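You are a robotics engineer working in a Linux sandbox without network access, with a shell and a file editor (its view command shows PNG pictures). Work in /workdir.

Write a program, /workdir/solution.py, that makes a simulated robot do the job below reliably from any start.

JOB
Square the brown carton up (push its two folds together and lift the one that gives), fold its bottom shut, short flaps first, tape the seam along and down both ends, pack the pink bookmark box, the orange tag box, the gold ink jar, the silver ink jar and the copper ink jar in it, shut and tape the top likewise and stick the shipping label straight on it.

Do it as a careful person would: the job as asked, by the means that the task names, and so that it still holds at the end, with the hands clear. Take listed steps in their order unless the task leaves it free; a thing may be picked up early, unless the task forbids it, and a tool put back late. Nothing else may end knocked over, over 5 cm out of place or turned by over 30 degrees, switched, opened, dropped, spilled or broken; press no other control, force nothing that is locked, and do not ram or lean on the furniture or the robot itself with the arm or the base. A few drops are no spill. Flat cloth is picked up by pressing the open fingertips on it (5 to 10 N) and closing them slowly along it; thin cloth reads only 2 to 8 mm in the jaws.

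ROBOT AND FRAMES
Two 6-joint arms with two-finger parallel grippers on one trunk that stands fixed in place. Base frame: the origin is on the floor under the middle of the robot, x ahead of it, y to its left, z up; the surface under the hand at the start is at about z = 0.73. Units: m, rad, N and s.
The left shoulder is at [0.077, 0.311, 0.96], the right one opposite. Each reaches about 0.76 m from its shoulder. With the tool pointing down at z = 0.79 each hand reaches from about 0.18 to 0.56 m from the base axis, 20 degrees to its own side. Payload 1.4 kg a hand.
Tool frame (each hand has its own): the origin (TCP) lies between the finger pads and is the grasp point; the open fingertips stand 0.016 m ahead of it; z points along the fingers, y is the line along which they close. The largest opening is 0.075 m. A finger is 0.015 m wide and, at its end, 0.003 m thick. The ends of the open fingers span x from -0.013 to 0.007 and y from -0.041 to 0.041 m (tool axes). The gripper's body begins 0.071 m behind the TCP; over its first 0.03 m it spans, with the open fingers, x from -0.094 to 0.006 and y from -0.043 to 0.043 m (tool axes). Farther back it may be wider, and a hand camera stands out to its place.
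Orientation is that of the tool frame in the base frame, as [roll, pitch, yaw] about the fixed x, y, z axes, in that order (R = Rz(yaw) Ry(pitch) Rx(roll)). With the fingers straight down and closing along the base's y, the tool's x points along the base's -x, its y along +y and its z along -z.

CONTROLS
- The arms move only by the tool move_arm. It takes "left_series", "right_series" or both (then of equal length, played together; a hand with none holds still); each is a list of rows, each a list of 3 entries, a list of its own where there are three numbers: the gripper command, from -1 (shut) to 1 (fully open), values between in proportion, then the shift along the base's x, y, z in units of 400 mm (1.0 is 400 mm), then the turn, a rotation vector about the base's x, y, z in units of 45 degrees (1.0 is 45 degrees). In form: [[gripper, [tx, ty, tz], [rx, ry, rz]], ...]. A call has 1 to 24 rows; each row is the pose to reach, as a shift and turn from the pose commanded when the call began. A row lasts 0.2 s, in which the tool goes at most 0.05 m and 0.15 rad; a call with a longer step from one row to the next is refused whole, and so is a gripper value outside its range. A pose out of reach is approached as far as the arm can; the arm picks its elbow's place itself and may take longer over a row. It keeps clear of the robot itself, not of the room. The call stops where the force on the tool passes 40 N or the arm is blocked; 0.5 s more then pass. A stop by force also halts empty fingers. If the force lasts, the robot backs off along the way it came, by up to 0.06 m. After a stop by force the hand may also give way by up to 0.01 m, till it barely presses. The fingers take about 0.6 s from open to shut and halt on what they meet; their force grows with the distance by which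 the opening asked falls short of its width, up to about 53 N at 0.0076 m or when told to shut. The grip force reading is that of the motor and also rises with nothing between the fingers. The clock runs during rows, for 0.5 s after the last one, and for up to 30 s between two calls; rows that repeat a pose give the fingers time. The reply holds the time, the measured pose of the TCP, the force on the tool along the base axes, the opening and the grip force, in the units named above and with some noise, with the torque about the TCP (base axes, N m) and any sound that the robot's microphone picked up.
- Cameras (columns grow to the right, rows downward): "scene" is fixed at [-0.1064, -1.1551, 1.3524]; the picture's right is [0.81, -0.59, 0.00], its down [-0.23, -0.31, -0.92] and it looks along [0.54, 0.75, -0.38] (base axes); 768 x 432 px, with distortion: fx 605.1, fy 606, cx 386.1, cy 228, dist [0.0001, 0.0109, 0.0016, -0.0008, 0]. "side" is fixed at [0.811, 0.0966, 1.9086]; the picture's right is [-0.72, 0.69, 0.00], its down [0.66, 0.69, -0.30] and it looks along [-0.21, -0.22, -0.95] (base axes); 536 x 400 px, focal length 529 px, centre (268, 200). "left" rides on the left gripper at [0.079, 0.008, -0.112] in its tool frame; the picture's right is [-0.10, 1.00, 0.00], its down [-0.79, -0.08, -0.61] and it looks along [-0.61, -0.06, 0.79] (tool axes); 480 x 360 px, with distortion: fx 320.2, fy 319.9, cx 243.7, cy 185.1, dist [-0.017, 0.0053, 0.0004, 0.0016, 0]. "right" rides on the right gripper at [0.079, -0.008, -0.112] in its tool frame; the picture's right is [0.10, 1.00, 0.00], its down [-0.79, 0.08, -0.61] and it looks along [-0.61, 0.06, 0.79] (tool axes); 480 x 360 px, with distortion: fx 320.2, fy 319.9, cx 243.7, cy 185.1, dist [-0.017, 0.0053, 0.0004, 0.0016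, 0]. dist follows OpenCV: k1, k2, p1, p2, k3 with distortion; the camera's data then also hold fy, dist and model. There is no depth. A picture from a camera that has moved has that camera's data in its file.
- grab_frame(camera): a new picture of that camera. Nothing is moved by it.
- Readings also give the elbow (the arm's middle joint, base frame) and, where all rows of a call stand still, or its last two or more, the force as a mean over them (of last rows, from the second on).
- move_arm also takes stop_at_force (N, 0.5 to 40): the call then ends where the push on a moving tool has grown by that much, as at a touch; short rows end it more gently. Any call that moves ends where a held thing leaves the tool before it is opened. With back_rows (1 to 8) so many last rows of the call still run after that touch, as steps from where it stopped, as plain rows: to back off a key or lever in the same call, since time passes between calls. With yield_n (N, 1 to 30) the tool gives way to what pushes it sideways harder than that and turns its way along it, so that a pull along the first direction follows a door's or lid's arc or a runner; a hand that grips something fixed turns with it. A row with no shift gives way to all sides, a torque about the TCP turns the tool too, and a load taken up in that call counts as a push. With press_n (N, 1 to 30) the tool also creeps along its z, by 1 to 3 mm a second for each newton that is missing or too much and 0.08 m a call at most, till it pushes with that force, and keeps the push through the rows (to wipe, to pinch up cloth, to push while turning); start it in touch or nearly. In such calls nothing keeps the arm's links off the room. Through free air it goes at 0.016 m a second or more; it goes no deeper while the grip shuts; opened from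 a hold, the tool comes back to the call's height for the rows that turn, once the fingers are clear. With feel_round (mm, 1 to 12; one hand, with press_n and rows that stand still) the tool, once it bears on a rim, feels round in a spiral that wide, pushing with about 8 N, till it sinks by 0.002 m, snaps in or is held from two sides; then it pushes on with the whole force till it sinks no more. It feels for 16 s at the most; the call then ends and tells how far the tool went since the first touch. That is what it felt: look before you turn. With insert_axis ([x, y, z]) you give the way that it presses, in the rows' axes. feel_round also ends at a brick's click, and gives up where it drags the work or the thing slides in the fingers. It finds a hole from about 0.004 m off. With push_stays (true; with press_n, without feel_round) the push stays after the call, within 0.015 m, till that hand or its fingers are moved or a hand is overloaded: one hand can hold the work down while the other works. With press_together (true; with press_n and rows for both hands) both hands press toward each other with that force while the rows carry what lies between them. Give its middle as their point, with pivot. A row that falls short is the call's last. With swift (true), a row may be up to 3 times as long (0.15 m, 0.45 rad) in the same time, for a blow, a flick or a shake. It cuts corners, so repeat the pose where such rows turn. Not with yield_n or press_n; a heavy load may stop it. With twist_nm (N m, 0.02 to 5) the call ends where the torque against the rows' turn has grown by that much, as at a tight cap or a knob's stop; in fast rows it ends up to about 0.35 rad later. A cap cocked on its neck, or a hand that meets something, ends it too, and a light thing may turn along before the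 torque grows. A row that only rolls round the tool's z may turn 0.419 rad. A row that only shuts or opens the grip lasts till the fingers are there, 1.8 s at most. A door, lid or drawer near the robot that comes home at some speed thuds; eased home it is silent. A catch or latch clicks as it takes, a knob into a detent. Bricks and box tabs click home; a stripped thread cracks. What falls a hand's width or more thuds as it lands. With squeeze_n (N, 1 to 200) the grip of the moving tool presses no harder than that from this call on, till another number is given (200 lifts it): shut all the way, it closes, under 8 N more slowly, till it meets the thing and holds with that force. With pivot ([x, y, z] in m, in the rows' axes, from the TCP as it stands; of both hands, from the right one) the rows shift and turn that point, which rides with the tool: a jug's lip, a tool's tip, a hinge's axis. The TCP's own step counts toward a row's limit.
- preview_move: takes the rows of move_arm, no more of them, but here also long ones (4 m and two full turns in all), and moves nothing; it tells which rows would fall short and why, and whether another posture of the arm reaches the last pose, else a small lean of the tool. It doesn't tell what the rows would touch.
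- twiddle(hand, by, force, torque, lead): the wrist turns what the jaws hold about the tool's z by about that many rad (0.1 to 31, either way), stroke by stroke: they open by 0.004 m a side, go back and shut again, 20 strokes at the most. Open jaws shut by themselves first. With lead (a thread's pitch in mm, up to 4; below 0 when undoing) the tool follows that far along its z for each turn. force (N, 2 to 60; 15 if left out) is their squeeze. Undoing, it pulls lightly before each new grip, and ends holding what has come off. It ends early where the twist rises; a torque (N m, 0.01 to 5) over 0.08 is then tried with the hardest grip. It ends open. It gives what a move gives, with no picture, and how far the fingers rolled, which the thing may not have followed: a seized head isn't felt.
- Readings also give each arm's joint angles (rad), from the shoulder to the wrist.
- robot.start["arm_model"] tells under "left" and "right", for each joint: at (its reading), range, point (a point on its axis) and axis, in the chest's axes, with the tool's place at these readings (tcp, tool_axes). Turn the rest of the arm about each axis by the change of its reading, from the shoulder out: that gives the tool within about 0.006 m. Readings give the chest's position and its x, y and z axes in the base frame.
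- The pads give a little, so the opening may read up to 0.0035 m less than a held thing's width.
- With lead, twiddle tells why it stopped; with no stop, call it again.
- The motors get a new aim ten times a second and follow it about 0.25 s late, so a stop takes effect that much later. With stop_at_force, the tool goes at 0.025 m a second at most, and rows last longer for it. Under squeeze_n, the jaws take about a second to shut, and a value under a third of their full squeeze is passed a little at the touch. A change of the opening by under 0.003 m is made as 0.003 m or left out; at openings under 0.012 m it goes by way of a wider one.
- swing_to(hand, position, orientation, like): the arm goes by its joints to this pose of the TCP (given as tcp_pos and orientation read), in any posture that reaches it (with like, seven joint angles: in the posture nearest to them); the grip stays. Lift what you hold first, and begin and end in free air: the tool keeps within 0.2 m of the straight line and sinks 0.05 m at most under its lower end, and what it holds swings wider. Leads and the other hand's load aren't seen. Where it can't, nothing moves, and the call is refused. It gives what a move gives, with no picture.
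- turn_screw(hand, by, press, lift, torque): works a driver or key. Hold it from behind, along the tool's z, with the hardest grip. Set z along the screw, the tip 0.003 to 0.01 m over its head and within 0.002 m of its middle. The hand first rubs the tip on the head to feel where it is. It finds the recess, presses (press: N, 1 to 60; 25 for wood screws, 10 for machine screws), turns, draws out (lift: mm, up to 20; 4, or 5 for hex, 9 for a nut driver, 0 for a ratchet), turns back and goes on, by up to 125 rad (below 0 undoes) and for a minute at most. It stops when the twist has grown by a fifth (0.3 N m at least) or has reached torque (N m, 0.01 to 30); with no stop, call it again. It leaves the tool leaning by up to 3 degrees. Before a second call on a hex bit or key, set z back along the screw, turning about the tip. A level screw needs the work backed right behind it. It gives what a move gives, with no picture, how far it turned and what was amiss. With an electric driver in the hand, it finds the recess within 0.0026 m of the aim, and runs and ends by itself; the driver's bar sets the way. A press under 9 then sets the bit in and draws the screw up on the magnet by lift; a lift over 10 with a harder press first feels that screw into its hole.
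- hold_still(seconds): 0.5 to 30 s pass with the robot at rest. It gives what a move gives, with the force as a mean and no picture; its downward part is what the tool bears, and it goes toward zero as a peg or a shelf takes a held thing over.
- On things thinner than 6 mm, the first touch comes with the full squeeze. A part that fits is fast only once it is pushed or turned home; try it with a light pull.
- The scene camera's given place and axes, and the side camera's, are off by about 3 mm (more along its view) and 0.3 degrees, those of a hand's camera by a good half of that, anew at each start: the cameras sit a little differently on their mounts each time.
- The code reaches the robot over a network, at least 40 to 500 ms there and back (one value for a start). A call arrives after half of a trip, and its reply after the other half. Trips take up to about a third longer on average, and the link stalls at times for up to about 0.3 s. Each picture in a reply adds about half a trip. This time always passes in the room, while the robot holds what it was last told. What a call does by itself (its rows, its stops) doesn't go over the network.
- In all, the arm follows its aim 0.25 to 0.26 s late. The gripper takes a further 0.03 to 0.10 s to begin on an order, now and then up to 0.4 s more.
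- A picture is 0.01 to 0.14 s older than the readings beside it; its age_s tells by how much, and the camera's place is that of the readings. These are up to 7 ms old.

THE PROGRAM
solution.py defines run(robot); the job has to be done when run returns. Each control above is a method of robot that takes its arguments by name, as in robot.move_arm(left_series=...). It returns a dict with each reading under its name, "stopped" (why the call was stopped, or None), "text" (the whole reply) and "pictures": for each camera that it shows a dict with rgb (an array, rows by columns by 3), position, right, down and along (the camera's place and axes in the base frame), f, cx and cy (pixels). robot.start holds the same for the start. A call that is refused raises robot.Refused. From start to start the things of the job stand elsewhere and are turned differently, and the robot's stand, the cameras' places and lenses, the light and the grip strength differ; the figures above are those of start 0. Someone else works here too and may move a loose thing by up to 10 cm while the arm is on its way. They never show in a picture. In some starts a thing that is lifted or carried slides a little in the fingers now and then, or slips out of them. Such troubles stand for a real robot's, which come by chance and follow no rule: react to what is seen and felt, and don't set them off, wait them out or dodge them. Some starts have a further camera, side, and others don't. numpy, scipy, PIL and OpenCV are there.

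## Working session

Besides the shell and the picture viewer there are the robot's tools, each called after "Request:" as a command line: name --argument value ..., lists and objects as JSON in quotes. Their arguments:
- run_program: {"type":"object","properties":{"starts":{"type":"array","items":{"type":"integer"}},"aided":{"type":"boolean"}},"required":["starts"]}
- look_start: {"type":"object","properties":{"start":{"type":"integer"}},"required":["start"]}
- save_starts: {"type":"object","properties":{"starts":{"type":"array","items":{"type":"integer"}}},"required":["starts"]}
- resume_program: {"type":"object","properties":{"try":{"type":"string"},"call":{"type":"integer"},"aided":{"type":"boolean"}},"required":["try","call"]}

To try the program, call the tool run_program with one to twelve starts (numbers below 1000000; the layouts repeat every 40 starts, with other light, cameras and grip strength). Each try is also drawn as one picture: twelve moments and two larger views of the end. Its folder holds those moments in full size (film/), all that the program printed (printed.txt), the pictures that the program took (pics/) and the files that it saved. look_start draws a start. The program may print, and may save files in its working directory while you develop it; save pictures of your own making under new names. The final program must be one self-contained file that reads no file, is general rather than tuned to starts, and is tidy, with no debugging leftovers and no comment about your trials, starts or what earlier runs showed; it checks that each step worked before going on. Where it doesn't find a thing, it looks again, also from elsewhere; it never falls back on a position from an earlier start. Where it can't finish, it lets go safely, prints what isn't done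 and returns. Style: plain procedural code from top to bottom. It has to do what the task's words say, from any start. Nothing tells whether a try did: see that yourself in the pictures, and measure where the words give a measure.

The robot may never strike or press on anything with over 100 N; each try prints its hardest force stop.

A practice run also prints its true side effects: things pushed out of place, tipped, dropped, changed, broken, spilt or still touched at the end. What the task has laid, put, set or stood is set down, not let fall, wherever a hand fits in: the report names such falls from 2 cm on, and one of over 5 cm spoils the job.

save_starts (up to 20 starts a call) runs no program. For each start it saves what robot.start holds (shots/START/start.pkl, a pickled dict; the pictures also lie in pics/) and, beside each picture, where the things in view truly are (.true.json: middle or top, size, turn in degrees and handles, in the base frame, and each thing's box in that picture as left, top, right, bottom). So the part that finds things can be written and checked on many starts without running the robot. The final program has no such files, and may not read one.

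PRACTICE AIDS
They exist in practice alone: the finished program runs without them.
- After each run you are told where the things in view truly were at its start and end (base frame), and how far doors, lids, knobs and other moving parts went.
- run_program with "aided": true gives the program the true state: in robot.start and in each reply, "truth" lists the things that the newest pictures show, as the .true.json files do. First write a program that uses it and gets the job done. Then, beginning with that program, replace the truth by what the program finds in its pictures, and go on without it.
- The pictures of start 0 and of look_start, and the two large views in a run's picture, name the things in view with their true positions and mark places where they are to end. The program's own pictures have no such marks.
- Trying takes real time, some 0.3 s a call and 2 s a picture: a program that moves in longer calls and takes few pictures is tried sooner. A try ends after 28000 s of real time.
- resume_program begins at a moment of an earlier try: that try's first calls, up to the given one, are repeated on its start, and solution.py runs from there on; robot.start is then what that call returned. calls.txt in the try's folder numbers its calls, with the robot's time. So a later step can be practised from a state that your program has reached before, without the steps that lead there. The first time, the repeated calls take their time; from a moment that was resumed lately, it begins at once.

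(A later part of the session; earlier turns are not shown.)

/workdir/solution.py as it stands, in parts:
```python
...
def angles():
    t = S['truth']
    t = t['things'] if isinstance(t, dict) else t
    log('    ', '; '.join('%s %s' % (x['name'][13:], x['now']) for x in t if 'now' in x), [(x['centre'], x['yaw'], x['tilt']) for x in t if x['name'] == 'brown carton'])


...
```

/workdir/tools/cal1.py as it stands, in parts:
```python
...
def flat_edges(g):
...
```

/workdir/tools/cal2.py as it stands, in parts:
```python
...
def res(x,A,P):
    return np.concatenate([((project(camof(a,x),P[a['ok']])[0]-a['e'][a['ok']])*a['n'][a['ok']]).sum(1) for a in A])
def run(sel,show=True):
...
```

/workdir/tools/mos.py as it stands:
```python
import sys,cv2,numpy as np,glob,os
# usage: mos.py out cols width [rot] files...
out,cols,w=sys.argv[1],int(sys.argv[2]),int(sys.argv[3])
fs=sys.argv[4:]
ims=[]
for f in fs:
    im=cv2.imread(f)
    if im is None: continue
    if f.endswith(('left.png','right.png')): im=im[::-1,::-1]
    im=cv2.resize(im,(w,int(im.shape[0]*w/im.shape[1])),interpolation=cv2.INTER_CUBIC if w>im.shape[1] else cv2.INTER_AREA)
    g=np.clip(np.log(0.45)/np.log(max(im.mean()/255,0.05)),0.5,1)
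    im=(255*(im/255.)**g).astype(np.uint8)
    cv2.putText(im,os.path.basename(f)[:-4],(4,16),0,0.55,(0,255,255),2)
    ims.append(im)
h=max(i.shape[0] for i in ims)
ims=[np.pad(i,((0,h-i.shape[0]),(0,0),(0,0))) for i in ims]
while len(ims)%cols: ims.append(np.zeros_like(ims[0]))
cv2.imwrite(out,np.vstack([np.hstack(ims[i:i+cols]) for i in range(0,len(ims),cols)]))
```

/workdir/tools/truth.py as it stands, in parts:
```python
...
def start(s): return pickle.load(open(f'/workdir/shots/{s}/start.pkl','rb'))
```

```bash
cd /workdir; python3 -c "
exec(open('tools/cal2.py').read())
g=np.array([127.347,123.449,2.926,2,2,4,0.527])/1000
run([0,1,2,3,4,5,30,31,32])
run([0,1,2,3,4,5,30,31,32,13,14,15,16])
run([0,1,2,3,4,5,30,31,32,18,22,23,27,28])
"
cat > src/base.py <<'E'
import numpy as np
import cv2
from scipy.ndimage import map_coordinates
from scipy.optimize import least_squares
from scipy.spatial.transform import Rotation

S = {}
HANDS = ('left', 'right')
EX, EY, EZ = np.eye(3)
DOWN = np.diag([-1.0, 1.0, -1.0])
TABLE = 0.73
LOW = np.array([-2.58, -1.535, 0.035, -1.535, -1.535, -2.059])
HIGH = np.array([2.58, 2.059, 3.05, 1.535, 1.535, 2.059])
DRAG = np.radians([0.36, 0.8, 0.9, 1.2, 1.55, 1.4])
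TIP = np.array([-0.003, 0.0, 0.016])


class Trouble(Exception):
    pass


def vec(*a):
    return np.array(a, float)


def unit(v):
    v = np.asarray(v, float)
    return v / np.linalg.norm(v)


def from_rotvec(v):
    a = np.sqrt(v[0] * v[0] + v[1] * v[1] + v[2] * v[2])
    if a < 1e-12:
        return np.eye(3)
    K = np.array([[0, -v[2], v[1]], [v[2], 0, -v[0]], [-v[1], v[0], 0]]) / a
    return np.eye(3) + np.sin(a) * K + (1 - np.cos(a)) * K @ K


def rot(axis, deg):
    return from_rotvec(unit(axis) * np.radians(deg))


def rotvec(R):
    return Rotation.from_matrix(R).as_rotvec()


def cross(a, b):
    return vec(a[1] * b[2] - a[2] * b[1], a[2] * b[0] - a[0] * b[2], a[0] * b[1] - a[1] * b[0])


def frame(z, x):
    z = unit(z)
    x = unit(np.asarray(x, float) - z * np.dot(x, z))
    return np.stack([x, cross(z, x), z], 1)


def shoulder(hand):
    return vec(0.06, 0.3 if hand == 'left' else -0.3, 0.96)


def forward(hand, q):
    """The tool pose of the nominal arm at these joint angles."""
    turn = from_rotvec(EZ * q[0])
    pitch = q[1] + q[2] + q[3] - np.pi / 2
    r = 0.02 + 0.264 * np.sin(q[1]) + 0.2522 * np.sin(q[1] + q[2] - 0.2402) + 0.074 * np.cos(pitch)
    h = 0.264 * np.cos(q[1]) + 0.2522 * np.cos(q[1] + q[2] - 0.2402) - 0.074 * np.sin(pitch)
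    R = turn @ from_rotvec(EY * pitch) @ from_rotvec(EZ * q[4]) @ from_rotvec(EX * q[5])
    R = np.stack([-R[:, 2], R[:, 1], R[:, 0]], 1)
    return shoulder(hand) + turn @ vec(r, 0, h) + 0.1663 * R[:, 2] + 0.044 * R[:, 0], R


def inverse(hand, p, R):
    """The joint angles of the nominal arm for a tool pose; the elbow comes out below straight where it is too far."""
    w = p - 0.1663 * R[:, 2] - 0.044 * R[:, 0] - shoulder(hand)
    q1 = np.arctan2(w[1], w[0])
    ahead, side = vec(np.cos(q1), np.sin(q1), 0), vec(-np.sin(q1), np.cos(q1), 0)
    q5 = np.arcsin(min(1, max(-1, R[:, 2] @ side)))
    pitch = np.arctan2(-R[2, 2], R[:, 2] @ ahead)
    if pitch < -2:
        pitch += 2 * np.pi
    under = -np.sin(pitch) * ahead - np.cos(pitch) * EZ
    q6 = np.arctan2(cross(under, R[:, 0]) @ R[:, 2], under @ R[:, 0])
    r, h = w @ ahead - 0.02 - 0.074 * np.cos(pitch), w[2] + 0.074 * np.sin(pitch)
    c = (r * r + h * h - 0.264 ** 2 - 0.2522 ** 2) / (2 * 0.264 * 0.2522)
    bend = np.arccos(max(c, -1)) if c < 1 else 1 - c
    q2 = np.arctan2(r, h) - np.arctan2(0.2522 * np.sin(bend), 0.264 + 0.2522 * np.cos(bend))
    q3 = bend + 0.2402
    return vec(q1, q2, q3, pitch - (q2 + q3 - np.pi / 2), q5, q6)


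def true_pose(hand, q, fault=None):
    """Where the tool really is at these joint readings."""
    fault = S['fault'][hand] if fault is None else fault
    p, R = forward(hand, q + fault[:6])
    return p + fault[6:9], R


def joints(hand, p, R):
    """The joint readings that bring the tool to a true pose."""
    fault = S['fault'][hand]
    return inverse(hand, p - fault[6:9], R) - fault[:6]


def slack(q):
    return min(np.min(q - LOW), np.min(HIGH - q), q[2] - 0.45)


def room(hand, p, R):
    """How far the joints stay from their ends at a pose (rad); below 0 it is out of reach."""
    return slack(joints(hand, p, R))


def read_pose(hand, reply=None):
    r = reply or S['last']
    return vec(*r[hand + '_tcp_pos']), Rotation.from_euler('xyz', r[hand + '_orientation']).as_matrix()


def read_joints(hand):
    return inverse(hand, *read_pose(hand))


def pose(hand):
    return true_pose(hand, read_joints(hand))


def goal(hand):
    return true_pose(hand, S['want'][hand])


def tip_at(p, R, tip=TIP):
    return np.asarray(p, float) - R @ tip, R


def begin(robot):
    S.update(robot=robot, last=robot.start)
    S['fault'] = {h: np.zeros(9) for h in HANDS}
    S['grip'] = {h: 1.0 for h in HANDS}
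    for key in ('aim', 'want'):
        S[key] = {h: read_joints(h) for h in HANDS}
    for key in ('way', 'trim'):
        S[key] = {h: np.zeros(6) for h in HANDS}


def between(a, b, t):
    return a[0] + (b[0] - a[0]) * t, from_rotvec(rotvec(b[1] @ a[1].T) * t) @ a[1]


def steps(a, b, step, turn):
    return max(1, int(np.ceil(max(np.linalg.norm(b[0] - a[0]) / step, np.linalg.norm(rotvec(b[1] @ a[1].T)) / turn))))


def play(plan, **options):
    """Runs joint paths of equal length for one hand or both, leading each joint by its friction."""
    aims = {}
    for h, qs in plan.items():
        if min(slack(q) for q in qs) < 0.035:
            raise Trouble('a pose is out of the %s arm\'s reach' % h)
        aims[h], q0 = [forward(h, S['aim'][h])], S['want'][h]
        for q in qs:
            S['way'][h] = np.clip(S['way'][h] + (q - q0) / 0.012, -1, 1)
            S['trim'][h] *= np.exp(-np.abs(q - q0).max() / 0.5)
            aims[h].append(forward(h, np.clip(q + DRAG * S['way'][h] + S['trim'][h], LOW + 0.01, HIGH - 0.01)))
            q0 = q
        S['want'][h] = q0
    rows = []
    for i in range(len(qs)):
        n = max(steps(a[i], a[i + 1], 0.049, 0.147) for a in aims.values())
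        rows += [{h: between(a[i], a[i + 1], (k + 1) / n) for h, a in aims.items()} for k in range(n)]
    for i in range(0, len(rows), 24):
        series = {}
        for h in plan:
            p0, R0 = forward(h, S['aim'][h])
            series[h + '_series'] = [[float(S['grip'][h]), ((row[h][0] - p0) / 0.4).tolist(), (rotvec(row[h][1] @ R0.T) / (np.pi / 4)).tolist()]
                                     for row in rows[i:i + 24]]
            S['aim'][h] = inverse(h, *rows[i:i + 24][-1][h])
        reply = S['last'] = S['robot'].move_arm(**series, **options)
        trace(reply, plan)
        if reply['stopped'] or 'out of reach' in reply['text']:
            for h in plan:
                S['aim'][h], S['want'][h] = read_joints(h), read_joints(h)
                S['way'][h], S['trim'][h] = np.zeros(6), np.zeros(6)
            return False
    return True


def move(step=0.03, turn=0.12, options=None, **ways):
    """Moves one hand or both along straight lines through lists of true poses; two lists go pose by pose together."""
    count = max(len(w) for w in ways.values())
    ways = {h: [goal(h)] + list(w) + [w[-1]] * (count - len(w)) for h, w in ways.items()}
    plan = {h: [] for h in ways}
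    for i in range(count):
        n = max(steps(w[i], w[i + 1], step, turn) for w in ways.values())
        for h, w in ways.items():
            plan[h] += [joints(h, *between(w[i], w[i + 1], (k + 1) / n)) for k in range(n)]
    return play(plan, **(options or {}))


def go(hand, *poses, **kw):
    return move(**{hand: poses}, **kw)


def swing(hand, target, lift=0.0):
    """Goes to a pose by the joints, the shoulder drawn back on the way by lift (rad)."""
    q0, q1 = S['want'][hand], joints(hand, *target)
    n = int(max(np.abs(q1 - q0).max(), lift * 2) / 0.11) + 1
    return play({hand: [q0 + (q1 - q0) * k / n - vec(0, lift * np.sin(np.pi * k / n), 0, 0, 0, 0) for k in range(1, n + 1)]})


def settle(*hands, tol=0.0015, tries=3):
    """Trims the command of hands in free air till they stand where they are wanted."""
    for _ in range(tries):
        off = [h for h in hands if np.linalg.norm(pose(h)[0] - goal(h)[0]) > tol]
        if not off:
            return
        for h in off:
            miss = S['want'][h] - read_joints(h)
            S['trim'][h] = np.clip(S['trim'][h] + 0.8 * miss, -0.1, 0.1)
        play({h: [S['want'][h]] for h in off})


def grip(hand, value, rows=3, **options):
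    S['grip'][hand] = value
    play({hand: [S['want'][hand]] * rows}, **options)
    return S['last'][hand + '_gripper_width']


E
cat > src/dbg.py <<'E'
import pickle
REC = open('rec.pkl', 'wb')
LOG = open('log.txt', 'w')
np.set_printoptions(precision=4, suppress=True, linewidth=200)


def log(*a):
    print(*a, file=LOG, flush=True)


def slim(r):
    return {k: v for k, v in r.items() if k != 'pictures'}


def dump(*a):
    pickle.dump(a, REC)
    REC.flush()


def trace(r, plan):
    S['n'] = S.get('n', 0) + 1
    dump('move', S['n'], slim(r), {k: {h: np.copy(S[k][h]) for h in HANDS} for k in ('aim', 'want', 'way', 'trim', 'fault', 'grip')}, list(plan))
    for h in plan:
        p, R = pose(h)
        g, G = goal(h)
        log('  #%d t%.0f %s' % (S['n'], r['t'], h[0]), (p + R @ TIP).round(3), 'e', ((p - g) * 1000).round(0), 'dq', np.degrees(read_joints(h) - S['want'][h]).round(1), 'F', np.round(r[h + '_wrist_force']), 'w%.0f' % (1000 * r[h + '_gripper_width']), r['stopped'] or '')
    for line in r['text'].split('\n'):
        if not line.startswith(('t:', 'left_', 'right_', 'chest', 'left joints', 'right joints')):
            log('     !', line)


def snap(*cams):
    for cam in cams:
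        if cam not in S['robot'].start['pictures'] and cam == 'side' and S.get('noside'):
            continue
        S['n'] = S.get('n', 0) + 1
        r = S['robot'].grab_frame(camera=cam)
        dump('snap', S['n'], cam, r['pictures'][cam], slim(S['last']), r.get('truth'), {h: np.copy(S['fault'][h]) for h in HANDS})
        if r.get('truth'):
            S['last']['truth'] = r['truth']
    return r['pictures'][cam]


def truth():
    t = S['last'].get('truth') or []
    t = t['things'] if isinstance(t, dict) else t
    return {x['name']: x for x in t}


def state(tag=''):
    t = truth()
    log('   >', '#%d' % S['n'], tag, '; '.join('%s %s' % (n[13:].replace(' flap', '').replace('bottom', 'b').replace('top', 't'), x['now']) for n, x in sorted(t.items()) if 'now' in x and abs(x['now']) > 0.5), [(x['centre'], x['yaw'], x['tilt']) for n, x in t.items() if n == 'brown carton'])


def wait(t):
    S['n'] = S.get('n', 0) + 1
    S['last'] = S['robot'].hold_still(seconds=t)


E
```

```text
117 r 17 0.52 [-0.2 -0.9  1.9  0.7 -0.8  5.6 10.9 -0.3  1.4]
117 l 21 1.37 [-0.4  2.   0.3  2.5 -2.   7.5 23.5 12.6 13.4]
t37 r 17 0.64 [-0.2 -0.3  0.5  1.5 -0.7  5.8  7.  -1.9  0.6]
t37 l 20 1.00 [-0.2  1.8 -0.6  4.  -2.   7.8 22.9  7.9  8.7]
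t77 r 18 0.64 [-0.1 -0.1  0.6  1.3 -0.9  5.7  8.1 -1.   2.2]
t77 l 20 1.03 [ 0.1  1.7 -0.2  3.2 -2.   7.9 19.7  9.  10.5]
[0, 1, 2, 3, 4, 5, 30, 31, 32] [0.52 1.37 0.64 1.   0.64 1.03]
117 r 17 0.42 [ 0.  -2.5  2.5  1.6 -0.9  5.9 12.1 -0.4 -3.3  0.1 -0.2  1.   0.1]
117 l 21 0.99 [-0.1 -2.5  3.   2.4 -1.7  7.8 26.8  1.7  9.1  0.2 -0.2  1.7  2.5]
t37 r 17 0.41 [-0.3 -1.8  2.2  2.  -0.8  5.7 11.2 -0.8 -1.1  0.1 -0.3  1.1  1.3]
t37 l 20 0.81 [-0.  -3.4  6.1  3.2 -1.9  8.  26.7 -1.2  0.5  0.2 -0.8  1.8  1.4]
t77 r 18 0.44 [-0.  -1.6  2.3  1.9 -0.9  5.7 12.2 -0.5 -0.1  0.1 -0.3  1.2  1.3]
t77 l 20 0.74 [ 0.3 -2.2  5.8  2.4 -1.8  8.  23.4 -0.1  8.3  0.2 -0.7  2.   1.9]
[0, 1, 2, 3, 4, 5, 30, 31, 32, 13, 14, 15, 16] [0.42 0.99 0.41 0.81 0.44 0.74]
117 r 17 0.34 [ 0.1 -0.5  0.9  1.4 -0.8  5.9  9.1 -1.9  0.   0.2  0.1  0.1  0.1 -0.1]
117 l 21 1.27 [-0.5  1.8  0.5  2.2 -2.1  7.3 26.7 12.3 15.3  0.2  0.2 -0.   0.4  0.2]
t37 r 17 0.37 [-0.2 -0.1  0.2  1.7 -0.7  5.8  7.8 -1.8  1.7  0.2  0.   0.   0.2  0.2]
t37 l 20 0.83 [-0.2  1.7 -0.6  3.8 -2.1  7.7 23.3  8.3  7.8  0.2  0.1  0.   0.2  0.1]
t77 r 18 0.44 [ 0.   0.   0.4  1.6 -0.8  5.8  9.8 -1.8  3.3  0.2  0.  -0.   0.2  0.2]
t77 l 20 0.74 [ 0.   1.6 -0.1  3.  -2.2  7.7 21.5  8.9 10.7  0.3  0.2 -0.   0.3  0.2]
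[0, 1, 2, 3, 4, 5, 30, 31, 32, 18, 22, 23, 27, 28] [0.34 1.27 0.37 0.83 0.44 0.74]
```

```bash
cd /workdir; cat >> tools/cal2.py <<'E'
def pooled(sel):
  P=flat_edges(g)[0]
  for h in ('right','left'):
        A=[a for a in o if a['hand']==h]; ds=sorted({a['d'] for a in A})
        def f(y):
            out=[]
            for i,d in enumerate(ds):
                x=np.zeros(36); x[sel]=y[:len(sel)]; x[6:12]+=y[len(sel)+6*i:len(sel)+6*i+6]
                out.append(res(x,[a for a in A if a['d']==d],P))
            return np.r_[np.concatenate(out),y[:len(sel)]*10,y[len(sel):]/np.tile([.0015]*3+[.003]*3,3)*5]
        r=least_squares(f,np.zeros(len(sel)+18),loss='soft_l1',f_scale=.5,max_nfev=25)
        x=np.zeros(36); x[sel]=r.x[:len(sel)]; k=np.full(36,57.3); k[6:9]=k[30:33]=1000
        print(h[0],'%.3f'%np.median(np.abs(r.fun)),dict(zip(sel,(x*k)[sel].round(2).tolist())))
E
timeout 550 python3 -c "
exec(open('tools/cal2.py').read())
g=np.array([127.347,123.449,2.926,2,2,4,0.527])/1000
b=[0,1,2,3,4,5,30,31,32,33,34]
pooled(b)
pooled(b+[18,21,22,23,27,28,29])
pooled(b+[18,21,22,23,27,28,29,13,14,15,16])
"
```

```text
Traceback (most recent call last):
  File "<string>", line 2, in <module>
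    exec(open('tools/cal2.py').read())
    ~~~~^^^^^^^^^^^^^^^^^^^^^^^^^^^^^^
  File "<string>", line 10, in <module>
  File "<string>", line 6, in prep
  File "<string>", line 123, in pose
  File "<string>", line 93, in true_pose
KeyError: 'fault'
```

```bash
cd /workdir && ls && cat src/base.py && cat src/dbg.py && cat mk.sh last.sh
```

```text
__pycache__
exp
last.sh
mk.sh
pics
runs
shots
solution.py
src
start0
tools
v
import numpy as np
import cv2
from scipy.ndimage import map_coordinates
from scipy.optimize import least_squares
from scipy.spatial.transform import Rotation

S = {}
HANDS = ('left', 'right')
EX, EY, EZ = np.eye(3)
DOWN = np.diag([-1.0, 1.0, -1.0])
TABLE = 0.73
LOW = np.array([-2.58, -1.535, 0.035, -1.535, -1.535, -2.059])
HIGH = np.array([2.58, 2.059, 3.05, 1.535, 1.535, 2.059])
DRAG = np.radians([0.36, 0.8, 0.9, 1.2, 1.55, 1.4])
TIP = np.array([-0.003, 0.0, 0.016])


class Trouble(Exception):
    pass


def vec(*a):
    return np.array(a, float)


def unit(v):
    v = np.asarray(v, float)
    return v / np.linalg.norm(v)


def from_rotvec(v):
    a = np.sqrt(v[0] * v[0] + v[1] * v[1] + v[2] * v[2])
    if a < 1e-12:
        return np.eye(3)
    K = np.array([[0, -v[2], v[1]], [v[2], 0, -v[0]], [-v[1], v[0], 0]]) / a
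    return np.eye(3) + np.sin(a) * K + (1 - np.cos(a)) * K @ K


def rot(axis, deg):
    return from_rotvec(unit(axis) * np.radians(deg))


def rotvec(R):
    return Rotation.from_matrix(R).as_rotvec()


def cross(a, b):
    return vec(a[1] * b[2] - a[2] * b[1], a[2] * b[0] - a[0] * b[2], a[0] * b[1] - a[1] * b[0])


def frame(z, x):
    z = unit(z)
    x = unit(np.asarray(x, float) - z * np.dot(x, z))
    return np.stack([x, cross(z, x), z], 1)


def shoulder(hand):
    return vec(0.06, 0.3 if hand == 'left' else -0.3, 0.96)


def forward(hand, q):
    """The tool pose of the nominal arm at these joint angles."""
    turn = from_rotvec(EZ * q[0])
    pitch = q[1] + q[2] + q[3] - np.pi / 2
    r = 0.02 + 0.264 * np.sin(q[1]) + 0.2522 * np.sin(q[1] + q[2] - 0.2402) + 0.074 * np.cos(pitch)
    h = 0.264 * np.cos(q[1]) + 0.2522 * np.cos(q[1] + q[2] - 0.2402) - 0.074 * np.sin(pitch)
    R = turn @ from_rotvec(EY * pitch) @ from_rotvec(EZ * q[4]) @ from_rotvec(EX * q[5])
    R = np.stack([-R[:, 2], R[:, 1], R[:, 0]], 1)
    return shoulder(hand) + turn @ vec(r, 0, h) + 0.1663 * R[:, 2] + 0.044 * R[:, 0], R


def inverse(hand, p, R):
    """The joint angles of the nominal arm for a tool pose; the elbow comes out below straight where it is too far."""
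    w = p - 0.1663 * R[:, 2] - 0.044 * R[:, 0] - shoulder(hand)
    q1 = np.arctan2(w[1], w[0])
    ahead, side = vec(np.cos(q1), np.sin(q1), 0), vec(-np.sin(q1), np.cos(q1), 0)
    q5 = np.arcsin(min(1, max(-1, R[:, 2] @ side)))
    pitch = np.arctan2(-R[2, 2], R[:, 2] @ ahead)
    if pitch < -2:
        pitch += 2 * np.pi
    under = -np.sin(pitch) * ahead - np.cos(pitch) * EZ
    q6 = np.arctan2(cross(under, R[:, 0]) @ R[:, 2], under @ R[:, 0])
    r, h = w @ ahead - 0.02 - 0.074 * np.cos(pitch), w[2] + 0.074 * np.sin(pitch)
    c = (r * r + h * h - 0.264 ** 2 - 0.2522 ** 2) / (2 * 0.264 * 0.2522)
    bend = np.arccos(max(c, -1)) if c < 1 else 1 - c
    q2 = np.arctan2(r, h) - np.arctan2(0.2522 * np.sin(bend), 0.264 + 0.2522 * np.cos(bend))
    q3 = bend + 0.2402
    return vec(q1, q2, q3, pitch - (q2 + q3 - np.pi / 2), q5, q6)


def true_pose(hand, q, fault=None):
    """Where the tool really is at these joint readings."""
    fault = S['fault'][hand] if fault is None else fault
    p, R = forward(hand, q + fault[:6])
    return p + fault[6:9], R


def joints(hand, p, R):
    """The joint readings that bring the tool to a true pose."""
    fault = S['fault'][hand]
    return inverse(hand, p - fault[6:9], R) - fault[:6]


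def slack(q):
    return min(np.min(q - LOW), np.min(HIGH - q), q[2] - 0.45)


def room(hand, p, R):
    """How far the joints stay from their ends at a pose (rad); below 0 it is out of reach."""
    return slack(joints(hand, p, R))


def read_pose(hand, reply=None):
    r = reply or S['last']
    return vec(*r[hand + '_tcp_pos']), Rotation.from_euler('xyz', r[hand + '_orientation']).as_matrix()


def read_joints(hand):
    return inverse(hand, *read_pose(hand))


def pose(hand):
    return true_pose(hand, read_joints(hand))


def goal(hand):
    return true_pose(hand, S['want'][hand])


def tip_at(p, R, tip=TIP):
    return np.asarray(p, float) - R @ tip, R


def begin(robot):
    S.update(robot=robot, last=robot.start)
    S['fault'] = {h: np.zeros(9) for h in HANDS}
    S['grip'] = {h: 1.0 for h in HANDS}
    for key in ('aim', 'want'):
        S[key] = {h: read_joints(h) for h in HANDS}
    for key in ('way', 'trim'):
        S[key] = {h: np.zeros(6) for h in HANDS}


def between(a, b, t):
    return a[0] + (b[0] - a[0]) * t, from_rotvec(rotvec(b[1] @ a[1].T) * t) @ a[1]


def steps(a, b, step, turn):
    return max(1, int(np.ceil(max(np.linalg.norm(b[0] - a[0]) / step, np.linalg.norm(rotvec(b[1] @ a[1].T)) / turn))))


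def play(plan, **options):
    """Runs joint paths of equal length for one hand or both, leading each joint by its friction."""
    aims = {}
    for h, qs in plan.items():
        if min(slack(q) for q in qs) < 0.035:
            raise Trouble('a pose is out of the %s arm\'s reach' % h)
        aims[h], q0 = [forward(h, S['aim'][h])], S['want'][h]
        for q in qs:
            S['way'][h] = np.clip(S['way'][h] + (q - q0) / 0.012, -1, 1)
            S['trim'][h] *= np.exp(-np.abs(q - q0).max() / 0.5)
            aims[h].append(forward(h, np.clip(q + DRAG * S['way'][h] + S['trim'][h], LOW + 0.01, HIGH - 0.01)))
            q0 = q
        S['want'][h] = q0
    rows = []
    for i in range(len(qs)):
        n = max(steps(a[i], a[i + 1], 0.049, 0.147) for a in aims.values())
        rows += [{h: between(a[i], a[i + 1], (k + 1) / n) for h, a in aims.items()} for k in range(n)]
    for i in range(0, len(rows), 24):
        series = {}
        for h in plan:
            p0, R0 = forward(h, S['aim'][h])
            series[h + '_series'] = [[float(S['grip'][h]), ((row[h][0] - p0) / 0.4).tolist(), (rotvec(row[h][1] @ R0.T) / (np.pi / 4)).tolist()]
                                     for row in rows[i:i + 24]]
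            S['aim'][h] = inverse(h, *rows[i:i + 24][-1][h])
        reply = S['last'] = S['robot'].move_arm(**series, **options)
        trace(reply, plan)
        if reply['stopped'] or 'out of reach' in reply['text']:
            for h in plan:
                S['aim'][h], S['want'][h] = read_joints(h), read_joints(h)
                S['way'][h], S['trim'][h] = np.zeros(6), np.zeros(6)
            return False
    return True


def move(step=0.03, turn=0.12, options=None, **ways):
    """Moves one hand or both along straight lines through lists of true poses; two lists go pose by pose together."""
    count = max(len(w) for w in ways.values())
    ways = {h: [goal(h)] + list(w) + [w[-1]] * (count - len(w)) for h, w in ways.items()}
    plan = {h: [] for h in ways}
    for i in range(count):
        n = max(steps(w[i], w[i + 1], step, turn) for w in ways.values())
        for h, w in ways.items():
            plan[h] += [joints(h, *between(w[i], w[i + 1], (k + 1) / n)) for k in range(n)]
    return play(plan, **(options or {}))


def go(hand, *poses, **kw):
    return move(**{hand: poses}, **kw)


def swing(hand, target, lift=0.0):
    """Goes to a pose by the joints, the shoulder drawn back on the way by lift (rad)."""
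    q0, q1 = S['want'][hand], joints(hand, *target)
    n = int(max(np.abs(q1 - q0).max(), lift * 2) / 0.11) + 1
    return play({hand: [q0 + (q1 - q0) * k / n - vec(0, lift * np.sin(np.pi * k / n), 0, 0, 0, 0) for k in range(1, n + 1)]})


def settle(*hands, tol=0.0015, tries=3):
    """Trims the command of hands in free air till they stand where they are wanted."""
    for _ in range(tries):
        off = [h for h in hands if np.linalg.norm(pose(h)[0] - goal(h)[0]) > tol]
        if not off:
            return
        for h in off:
            miss = S['want'][h] - read_joints(h)
            S['trim'][h] = np.clip(S['trim'][h] + 0.8 * miss, -0.1, 0.1)
        play({h: [S['want'][h]] for h in off})


def grip(hand, value, rows=3, **options):
    S['grip'][hand] = value
    play({hand: [S['want'][hand]] * rows}, **options)
    return S['last'][hand + '_gripper_width']


import pickle
REC = open('rec.pkl', 'wb')
LOG = open('log.txt', 'w')
np.set_printoptions(precision=4, suppress=True, linewidth=200)


def log(*a):
    print(*a, file=LOG, flush=True)


def slim(r):
    return {k: v for k, v in r.items() if k != 'pictures'}


def dump(*a):
    pickle.dump(a, REC)
    REC.flush()


def trace(r, plan):
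    S['n'] = S.get('n', 0) + 1
    dump('move', S['n'], slim(r), {k: {h: np.copy(S[k][h]) for h in HANDS} for k in ('aim', 'want', 'way', 'trim', 'fault', 'grip')}, list(plan))
    for h in plan:
        p, R = pose(h)
        g, G = goal(h)
        log('  #%d t%.0f %s' % (S['n'], r['t'], h[0]), (p + R @ TIP).round(3), 'e', ((p - g) * 1000).round(0), 'dq', np.degrees(read_joints(h) - S['want'][h]).round(1), 'F', np.round(r[h + '_wrist_force']), 'w%.0f' % (1000 * r[h + '_gripper_width']), r['stopped'] or '')
    for line in r['text'].split('\n'):
        if not line.startswith(('t:', 'left_', 'right_', 'chest', 'left joints', 'right joints')):
            log('     !', line)


def snap(*cams):
    for cam in cams:
        if cam not in S['robot'].start['pictures'] and cam == 'side' and S.get('noside'):
            continue
        S['n'] = S.get('n', 0) + 1
        r = S['robot'].grab_frame(camera=cam)
        dump('snap', S['n'], cam, r['pictures'][cam], slim(S['last']), r.get('truth'), {h: np.copy(S['fault'][h]) for h in HANDS})
        if r.get('truth'):
            S['last']['truth'] = r['truth']
    return r['pictures'][cam]


def truth():
    t = S['last'].get('truth') or []
    t = t['things'] if isinstance(t, dict) else t
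    return {x['name']: x for x in t}


def state(tag=''):
    t = truth()
    log('   >', '#%d' % S['n'], tag, '; '.join('%s %s' % (n[13:].replace(' flap', '').replace('bottom', 'b').replace('top', 't'), x['now']) for n, x in sorted(t.items()) if 'now' in x and abs(x['now']) > 0.5), [(x['centre'], x['yaw'], x['tilt']) for n, x in t.items() if n == 'brown carton'])


def wait(t):
    S['n'] = S.get('n', 0) + 1
    S['last'] = S['robot'].hold_still(seconds=t)


#!/bin/bash
cd /workdir
cat "$@" > solution.py
python3 -m py_compile solution.py
#!/bin/bash
# last.sh [cols] [width] [grep pattern]
cd /workdir; d=$(ls -d runs/* | tail -1); echo $d
python3 tools/mos.py v/a.png ${1:-4} ${2:-480} $(ls $d/pics/*png | grep -v /000_ | grep -E "${3:-.}")
```

```bash
cd /workdir && cat tools/cal2.py && cat tools/cal1.py && cat tools/geo.py tools/t.py tools/truth.py
```

```text
__name__='x'
exec(open('/workdir/tools/cal1.py').read()); exec(open('/workdir/exp/view.py').read())
o=pickle.load(open('/workdir/v/cal1.pkl','rb'))
g=np.array([.1255,.1225,.003,.002,.002,.004,0])
def prep(a):
    S['last']=a['last']; h=a['hand']; p,R=pose(h); a['p'],a['R']=p,R
    q=np.array(a['last'][h+'_joint angles']); s=-1 if h=='left' else 1
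    a['q']=joints(h,p,R)[0]; a['qj']=vec(s*q[0],q[1],q[3],q[4],s*(np.pi/2-q[5]),s*q[6])
    a['qc']=joints(h,*a['cmd'][h])[0]
for a in o: prep(a)
o=[a for a in o if a['res']<0.4 and a['ok'].sum()>80]
def tau(h,q):
    # gravity torque features (Nm) from point masses
    def U(q):
        p,R=forward(h,q); pitch=q[1]+q[2]+q[3]-np.pi/2
        e=.264*np.cos(q[1]); w=e+.2522*np.cos(q[1]+q[2]-.2402); w2=w-.074*np.sin(pitch)
        return 9.81*(1.47*e/2+0.98*(e+w)/2+0.47*(w+w2)/2+0.4*w2+0.7*(p-R@vec(.044,0,.1))[2])
    return np.array([(U(q+np.eye(6)[j]*1e-4)-U(q))/1e-4 for j in range(6)])
for a in o: a['tau']=tau(a['hand'],a['q'])
def true_pose(a,x):
    h=a['hand']; q=a['q']
    dq=x[:6]-x[12:18]*a['tau']+x[18:24]*np.clip((a['q']-a['qc'])/0.005,-1,1)-x[24:30]*np.tanh(a['tau']/0.05)
    p0,R0=forward(h,q); p,R=forward(h,q+dq)
    B=from_rotvec(x[33:36]); b=vec(.06,.3 if h=='left' else -.3,.92)
    p=b+B@(p-b)+x[30:33]; R=B@R
    return p+R@x[6:9],R@from_rotvec(x[9:12])
def camof(a,x):
    p,R=true_pose(a,x); D=R@a['R'].T; c=dict(a['cam'])
    for k in ('right','down','along'): c[k]=D@c[k]
    c['position']=p+D@(c['position']-a['p']); return c
def res(x,A,P):
    return np.concatenate([((project(camof(a,x),P[a['ok']])[0]-a['e'][a['ok']])*a['n'][a['ok']]).sum(1) for a in A])
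def run(sel,show=True):
  P=flat_edges(g)[0]; tot=[]
  for d in sorted({a['d'] for a in o}):
    for h in ('right','left'):
        A=[a for a in o if a['d']==d and a['hand']==h]
        def f(y):
            x=np.zeros(36); x[sel]=y; return np.r_[res(x,A,P),y*10]
        r=least_squares(f,np.zeros(len(sel)),loss='soft_l1',f_scale=1.,max_nfev=30)
        x=np.zeros(36); x[sel]=r.x; k=np.full(36,57.3); k[6:9]=k[30:33]=1000
        tot.append(np.median(np.abs(r.fun)))
        if show: print(d[-3:],h[0],len(A),'%.2f'%tot[-1],(x*k)[sel].round(1))
  print(sel,np.round(tot,2))
def pooled(sel):
  P=flat_edges(g)[0]
  for h in ('right','left'):
        A=[a for a in o if a['hand']==h]; ds=sorted({a['d'] for a in A})
        def f(y):
            out=[]
            for i,d in enumerate(ds):
                x=np.zeros(36); x[sel]=y[:len(sel)]; x[6:12]+=y[len(sel)+6*i:len(sel)+6*i+6]
                out.append(res(x,[a for a in A if a['d']==d],P))
            return np.r_[np.concatenate(out),y[:len(sel)]*10,y[len(sel):]/np.tile([.0015]*3+[.003]*3,3)*5]
        r=least_squares(f,np.zeros(len(sel)+18),loss='soft_l1',f_scale=.5,max_nfev=25)
        x=np.zeros(36); x[sel]=r.x[:len(sel)]; k=np.full(36,57.3); k[6:9]=k[30:33]=1000
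        print(h[0],'%.3f'%np.median(np.abs(r.fun)),dict(zip(sel,(x*k)[sel].round(2).tolist())))
exec(open('/workdir/tools/t.py').read())
def flat_edges(g):
    # g: long flap outer, short flap outer, slot half, left end, right end, flap inset ; canonical layout 37
    lo,so,sl,le,re,ins,mid=g
    x0=0.46; yA=-0.045+le; yD=-0.195+mid; yC=-0.415-re
    zA,zD=0.7372,0.7425
    E=[]
    for s in (-1,1):
        E+=[([x0+s*lo,yD-sl,zD],[x0+s*lo,yC+ins,zD],[s,0,0]),([x0+s*so,yD+sl,zD],[x0+s*so,yA-ins,zA],[s,0,0]),
            ([x0+s*lo,yC+ins,zD],[x0+s*.055,yC+ins,zD],[0,-1,0]),([x0+s*so,yA-ins,zA],[x0+s*.055,yA-ins,zA],[0,1,0]),
            ([x0+s*lo,yD-sl,zD],[x0+s*.055,yD-sl,zD],[0,1,0]),([x0+s*so,yD+sl,zD],[x0+s*.055,yD+sl,zD],[0,-1,0])]
    P=[];T=[];N=[]
    for a,b,n in E:
        a=np.array(a);b=np.array(b); k=max(6,int(round(np.linalg.norm(b-a)/0.006/4))*4) if False else (24 if n[0] else 10)
        t=np.linspace(.06,.94,k)[:,None]; P.append(a+(b-a)*t); T.append(np.tile(unit(b-a),(k,1))); N.append(np.tile(n,(k,1)))
    return np.concatenate(P),np.concatenate(T),np.concatenate(N).astype(float)
def moved(cam,x):
    R=from_rotvec(x[3:6]); c=dict(cam)
    for k in ('right','down','along'): c[k]=R@cam[k]
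    c['position']=cam['position']+x[:3]; return c
HM=np.zeros((360,480),np.uint8)
cv2.fillPoly(HM,[np.array([[243,128],[270,170],[345,255],[350,290],[440,300],[440,360],[45,360],[45,305],[135,290],[140,255],[215,170]])],1)
def tan(im):
    im=cv2.GaussianBlur(im.astype(np.float32),(0,0),1)+8
    r,g,b=im[...,0],im[...,1],im[...,2]
    return np.log(r/b),np.log(r/g),g
def fit(cam,g):
    P,T,N=flat_edges(g)
    a,b,l=tan(cam['rgb'])
    uv,z=project(cam,[[0.46,-0.23,0.74]])
    ys,xs=np.mgrid[:360,:480]
    Q=np.stack(np.meshgrid(np.linspace(.38,.54,8),np.linspace(-.37,-.09,12),[.74]),-1).reshape(-1,3)
    uv,z=project(cam,Q); ok=(uv[:,0]>0)&(uv[:,0]<479)&(uv[:,1]>0)&(uv[:,1]<359)
    u=uv[ok].astype(int); u=u[HM[u[:,1],u[:,0]]==0]
    ma,mb,ml=[np.median(c[u[:,1],u[:,0]]) for c in (a,b,l)]
    m=np.exp(-((a-ma)/0.15)**2-((b-mb)/0.07)**2)*(l>ml*.5)
    m=cv2.GaussianBlur(m.astype(np.float32),(0,0),1.5)
    def samp(img,uv): return map_coordinates(img,[uv[...,1],uv[...,0]],order=1,mode='constant')
    vis=(1-HM).astype(np.float32); vis[:2]=vis[-2:]=0; vis[:,:2]=vis[:,-2:]=0
    outer=np.ones(len(P),bool); outer[np.abs(P[:,1]+.195)<.006]=False
    x=np.zeros(6); B=np.stack([cam['right'],cam['down'],cam['along']],1)
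    best=(-1,)
    for rz in np.radians(np.arange(-8,9,2)):
        c=moved(cam,np.r_[0,0,0,B[:,2]*rz])
        for rx in np.radians(np.arange(-10,11,1.)):
          for ry in np.radians(np.arange(-10,11,1.)):
            w=B@[rx,ry,rz]; c=moved(cam,np.r_[0,0,0,w])
            uv,_=project(c,np.concatenate([(P-N*.012)[outer][::2],(P+N*.012)[outer][::2]])); v=samp(m,uv).reshape(2,-1); vv=samp(vis,uv).reshape(2,-1).min(0)
            sc=((v[0]-v[1]-0.3)*vv).sum()
            if sc>best[0]: best=(sc,w)
    x[3:]=best[1]
    L=np.log(cv2.GaussianBlur(cam['rgb'].astype(np.float32),(0,0),0.7)[...,0]+8)
    for wpx in (16,10,6,3,2,2):
        c=moved(cam,x); uv,z=project(c,P); t=project(c,P+T*.001)[0]-uv; t/=np.linalg.norm(t,axis=1)[:,None]
        n=np.stack([-t[:,1],t[:,0]],1); n*=np.sign(((project(c,P+N*.001)[0]-uv)*n).sum(1))[:,None]
        s=np.arange(-wpx,wpx+.1,.25); pts=uv[:,None]+s[None,:,None]*n[:,None]
        img=m if wpx>3 else cv2.GaussianBlur(cam['rgb'][...,0].astype(np.float32),(0,0),0.7)/255*2
        gr=samp(img,pts-n[:,None])-samp(img,pts+n[:,None]); ok=(samp(vis,pts).min(1)>.99)&(gr.max(1)>.08)
        if wpx>6: ok&=outer
        e=uv+s[gr.argmax(1)][:,None]*n
        f=lambda x: np.r_[((project(moved(cam,x),P[ok])[0]-e[ok])*n[ok]).sum(1),x[:3]/0.03]
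        r=least_squares(f,x,loss='cauchy',f_scale=max(.4,wpx/6)); x=r.x
    cov=np.linalg.inv(r.jac.T@r.jac)*.25
    return x,ok,e,n,np.median(np.abs(r.fun)),np.sqrt(np.diag(cov))
if __name__=='__main__':
    g=np.array([.1255,.1225,.003,.002,.002,.004,0]); out=[]
    for d in sys.argv[1:]:
        for r in recs(d):
            if r[0]=='snap' and r[2] in('left','right'):
                try: x,ok,e,n,res,sd=fit(r[3],g)
                except Exception as ex: continue
                out.append(dict(d=d,hand=r[2],cam={k:v for k,v in r[3].items() if k!='rgb'},last=r[4],cmd=r[6],x=x,ok=ok,e=e,n=n,res=res,sd=sd))
    pickle.dump(out,open('/workdir/v/cal1.pkl','wb'))
import numpy as np, cv2
def project(cam,P):
    P=np.atleast_2d(np.asarray(P,float))-cam['position']
    x=P@cam['right'];y=P@cam['down'];z=P@cam['along']
    a=x/z;b=y/z
    if 'dist' in cam:
        k1,k2,p1,p2,k3=cam['dist']; r=a*a+b*b; g=1+k1*r+k2*r*r+k3*r**3
        a,b=a*g+2*p1*a*b+p2*(r+2*a*a), b*g+p1*(r+2*b*b)+2*p2*a*b
    return np.stack([cam['f']*a+cam['cx'],cam.get('fy',cam['f'])*b+cam['cy']],-1),z
def ortho(cam,x0,x1,y0,y1,z,res):
    xs=np.arange(x1,x0,-res); ys=np.arange(y1,y0,-res)
    X,Y=np.meshgrid(xs,ys,indexing='ij')
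    uv,d=project(cam,np.stack([X.ravel(),Y.ravel(),np.full(X.size,z)],1))
    uv[d<0.02]=-1e4
    m=uv.reshape(X.shape+(2,)).astype(np.float32)
    return cv2.remap(cam['rgb'],m[...,0],m[...,1],cv2.INTER_CUBIC)
def ray(cam,u,v):
    K=np.array([[cam['f'],0,cam['cx']],[0,cam.get('fy',cam['f']),cam['cy']],[0,0,1.]])
    p=cv2.undistortPoints(np.array([[[u,v]]],float),K,np.array(cam.get('dist',np.zeros(5)),float))[0,0]
    d=p[0]*np.array(cam['right'])+p[1]*np.array(cam['down'])+np.array(cam['along'])
    return d/np.linalg.norm(d)
def on_z(cam,u,v,z):
    d=ray(cam,u,v); p=np.array(cam['position']); return p+d*(z-p[2])/d[2]
exec(open('/workdir/src/base.py').read())
np.set_printoptions(precision=3, suppress=True, linewidth=200)
import sys; sys.path.insert(0,'/workdir/tools')
import pickle, glob
from geo import *
from scipy.optimize import least_squares
from scipy.ndimage import map_coordinates, gaussian_filter
def recs(d):
    f=open(d+'/rec.pkl','rb'); out=[]
    while True:
        try: out.append(pickle.load(f))
        except EOFError: return out
import json,glob,pickle
def things(s):
    d={}
    for f in glob.glob(f'/workdir/shots/{s}/pics/*.true.json'):
        for t in json.load(open(f))['things']:
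            t=dict(t); t.pop('box',None)
            d[t['name']]=t
    return d
def start(s): return pickle.load(open(f'/workdir/shots/{s}/start.pkl','rb'))
```

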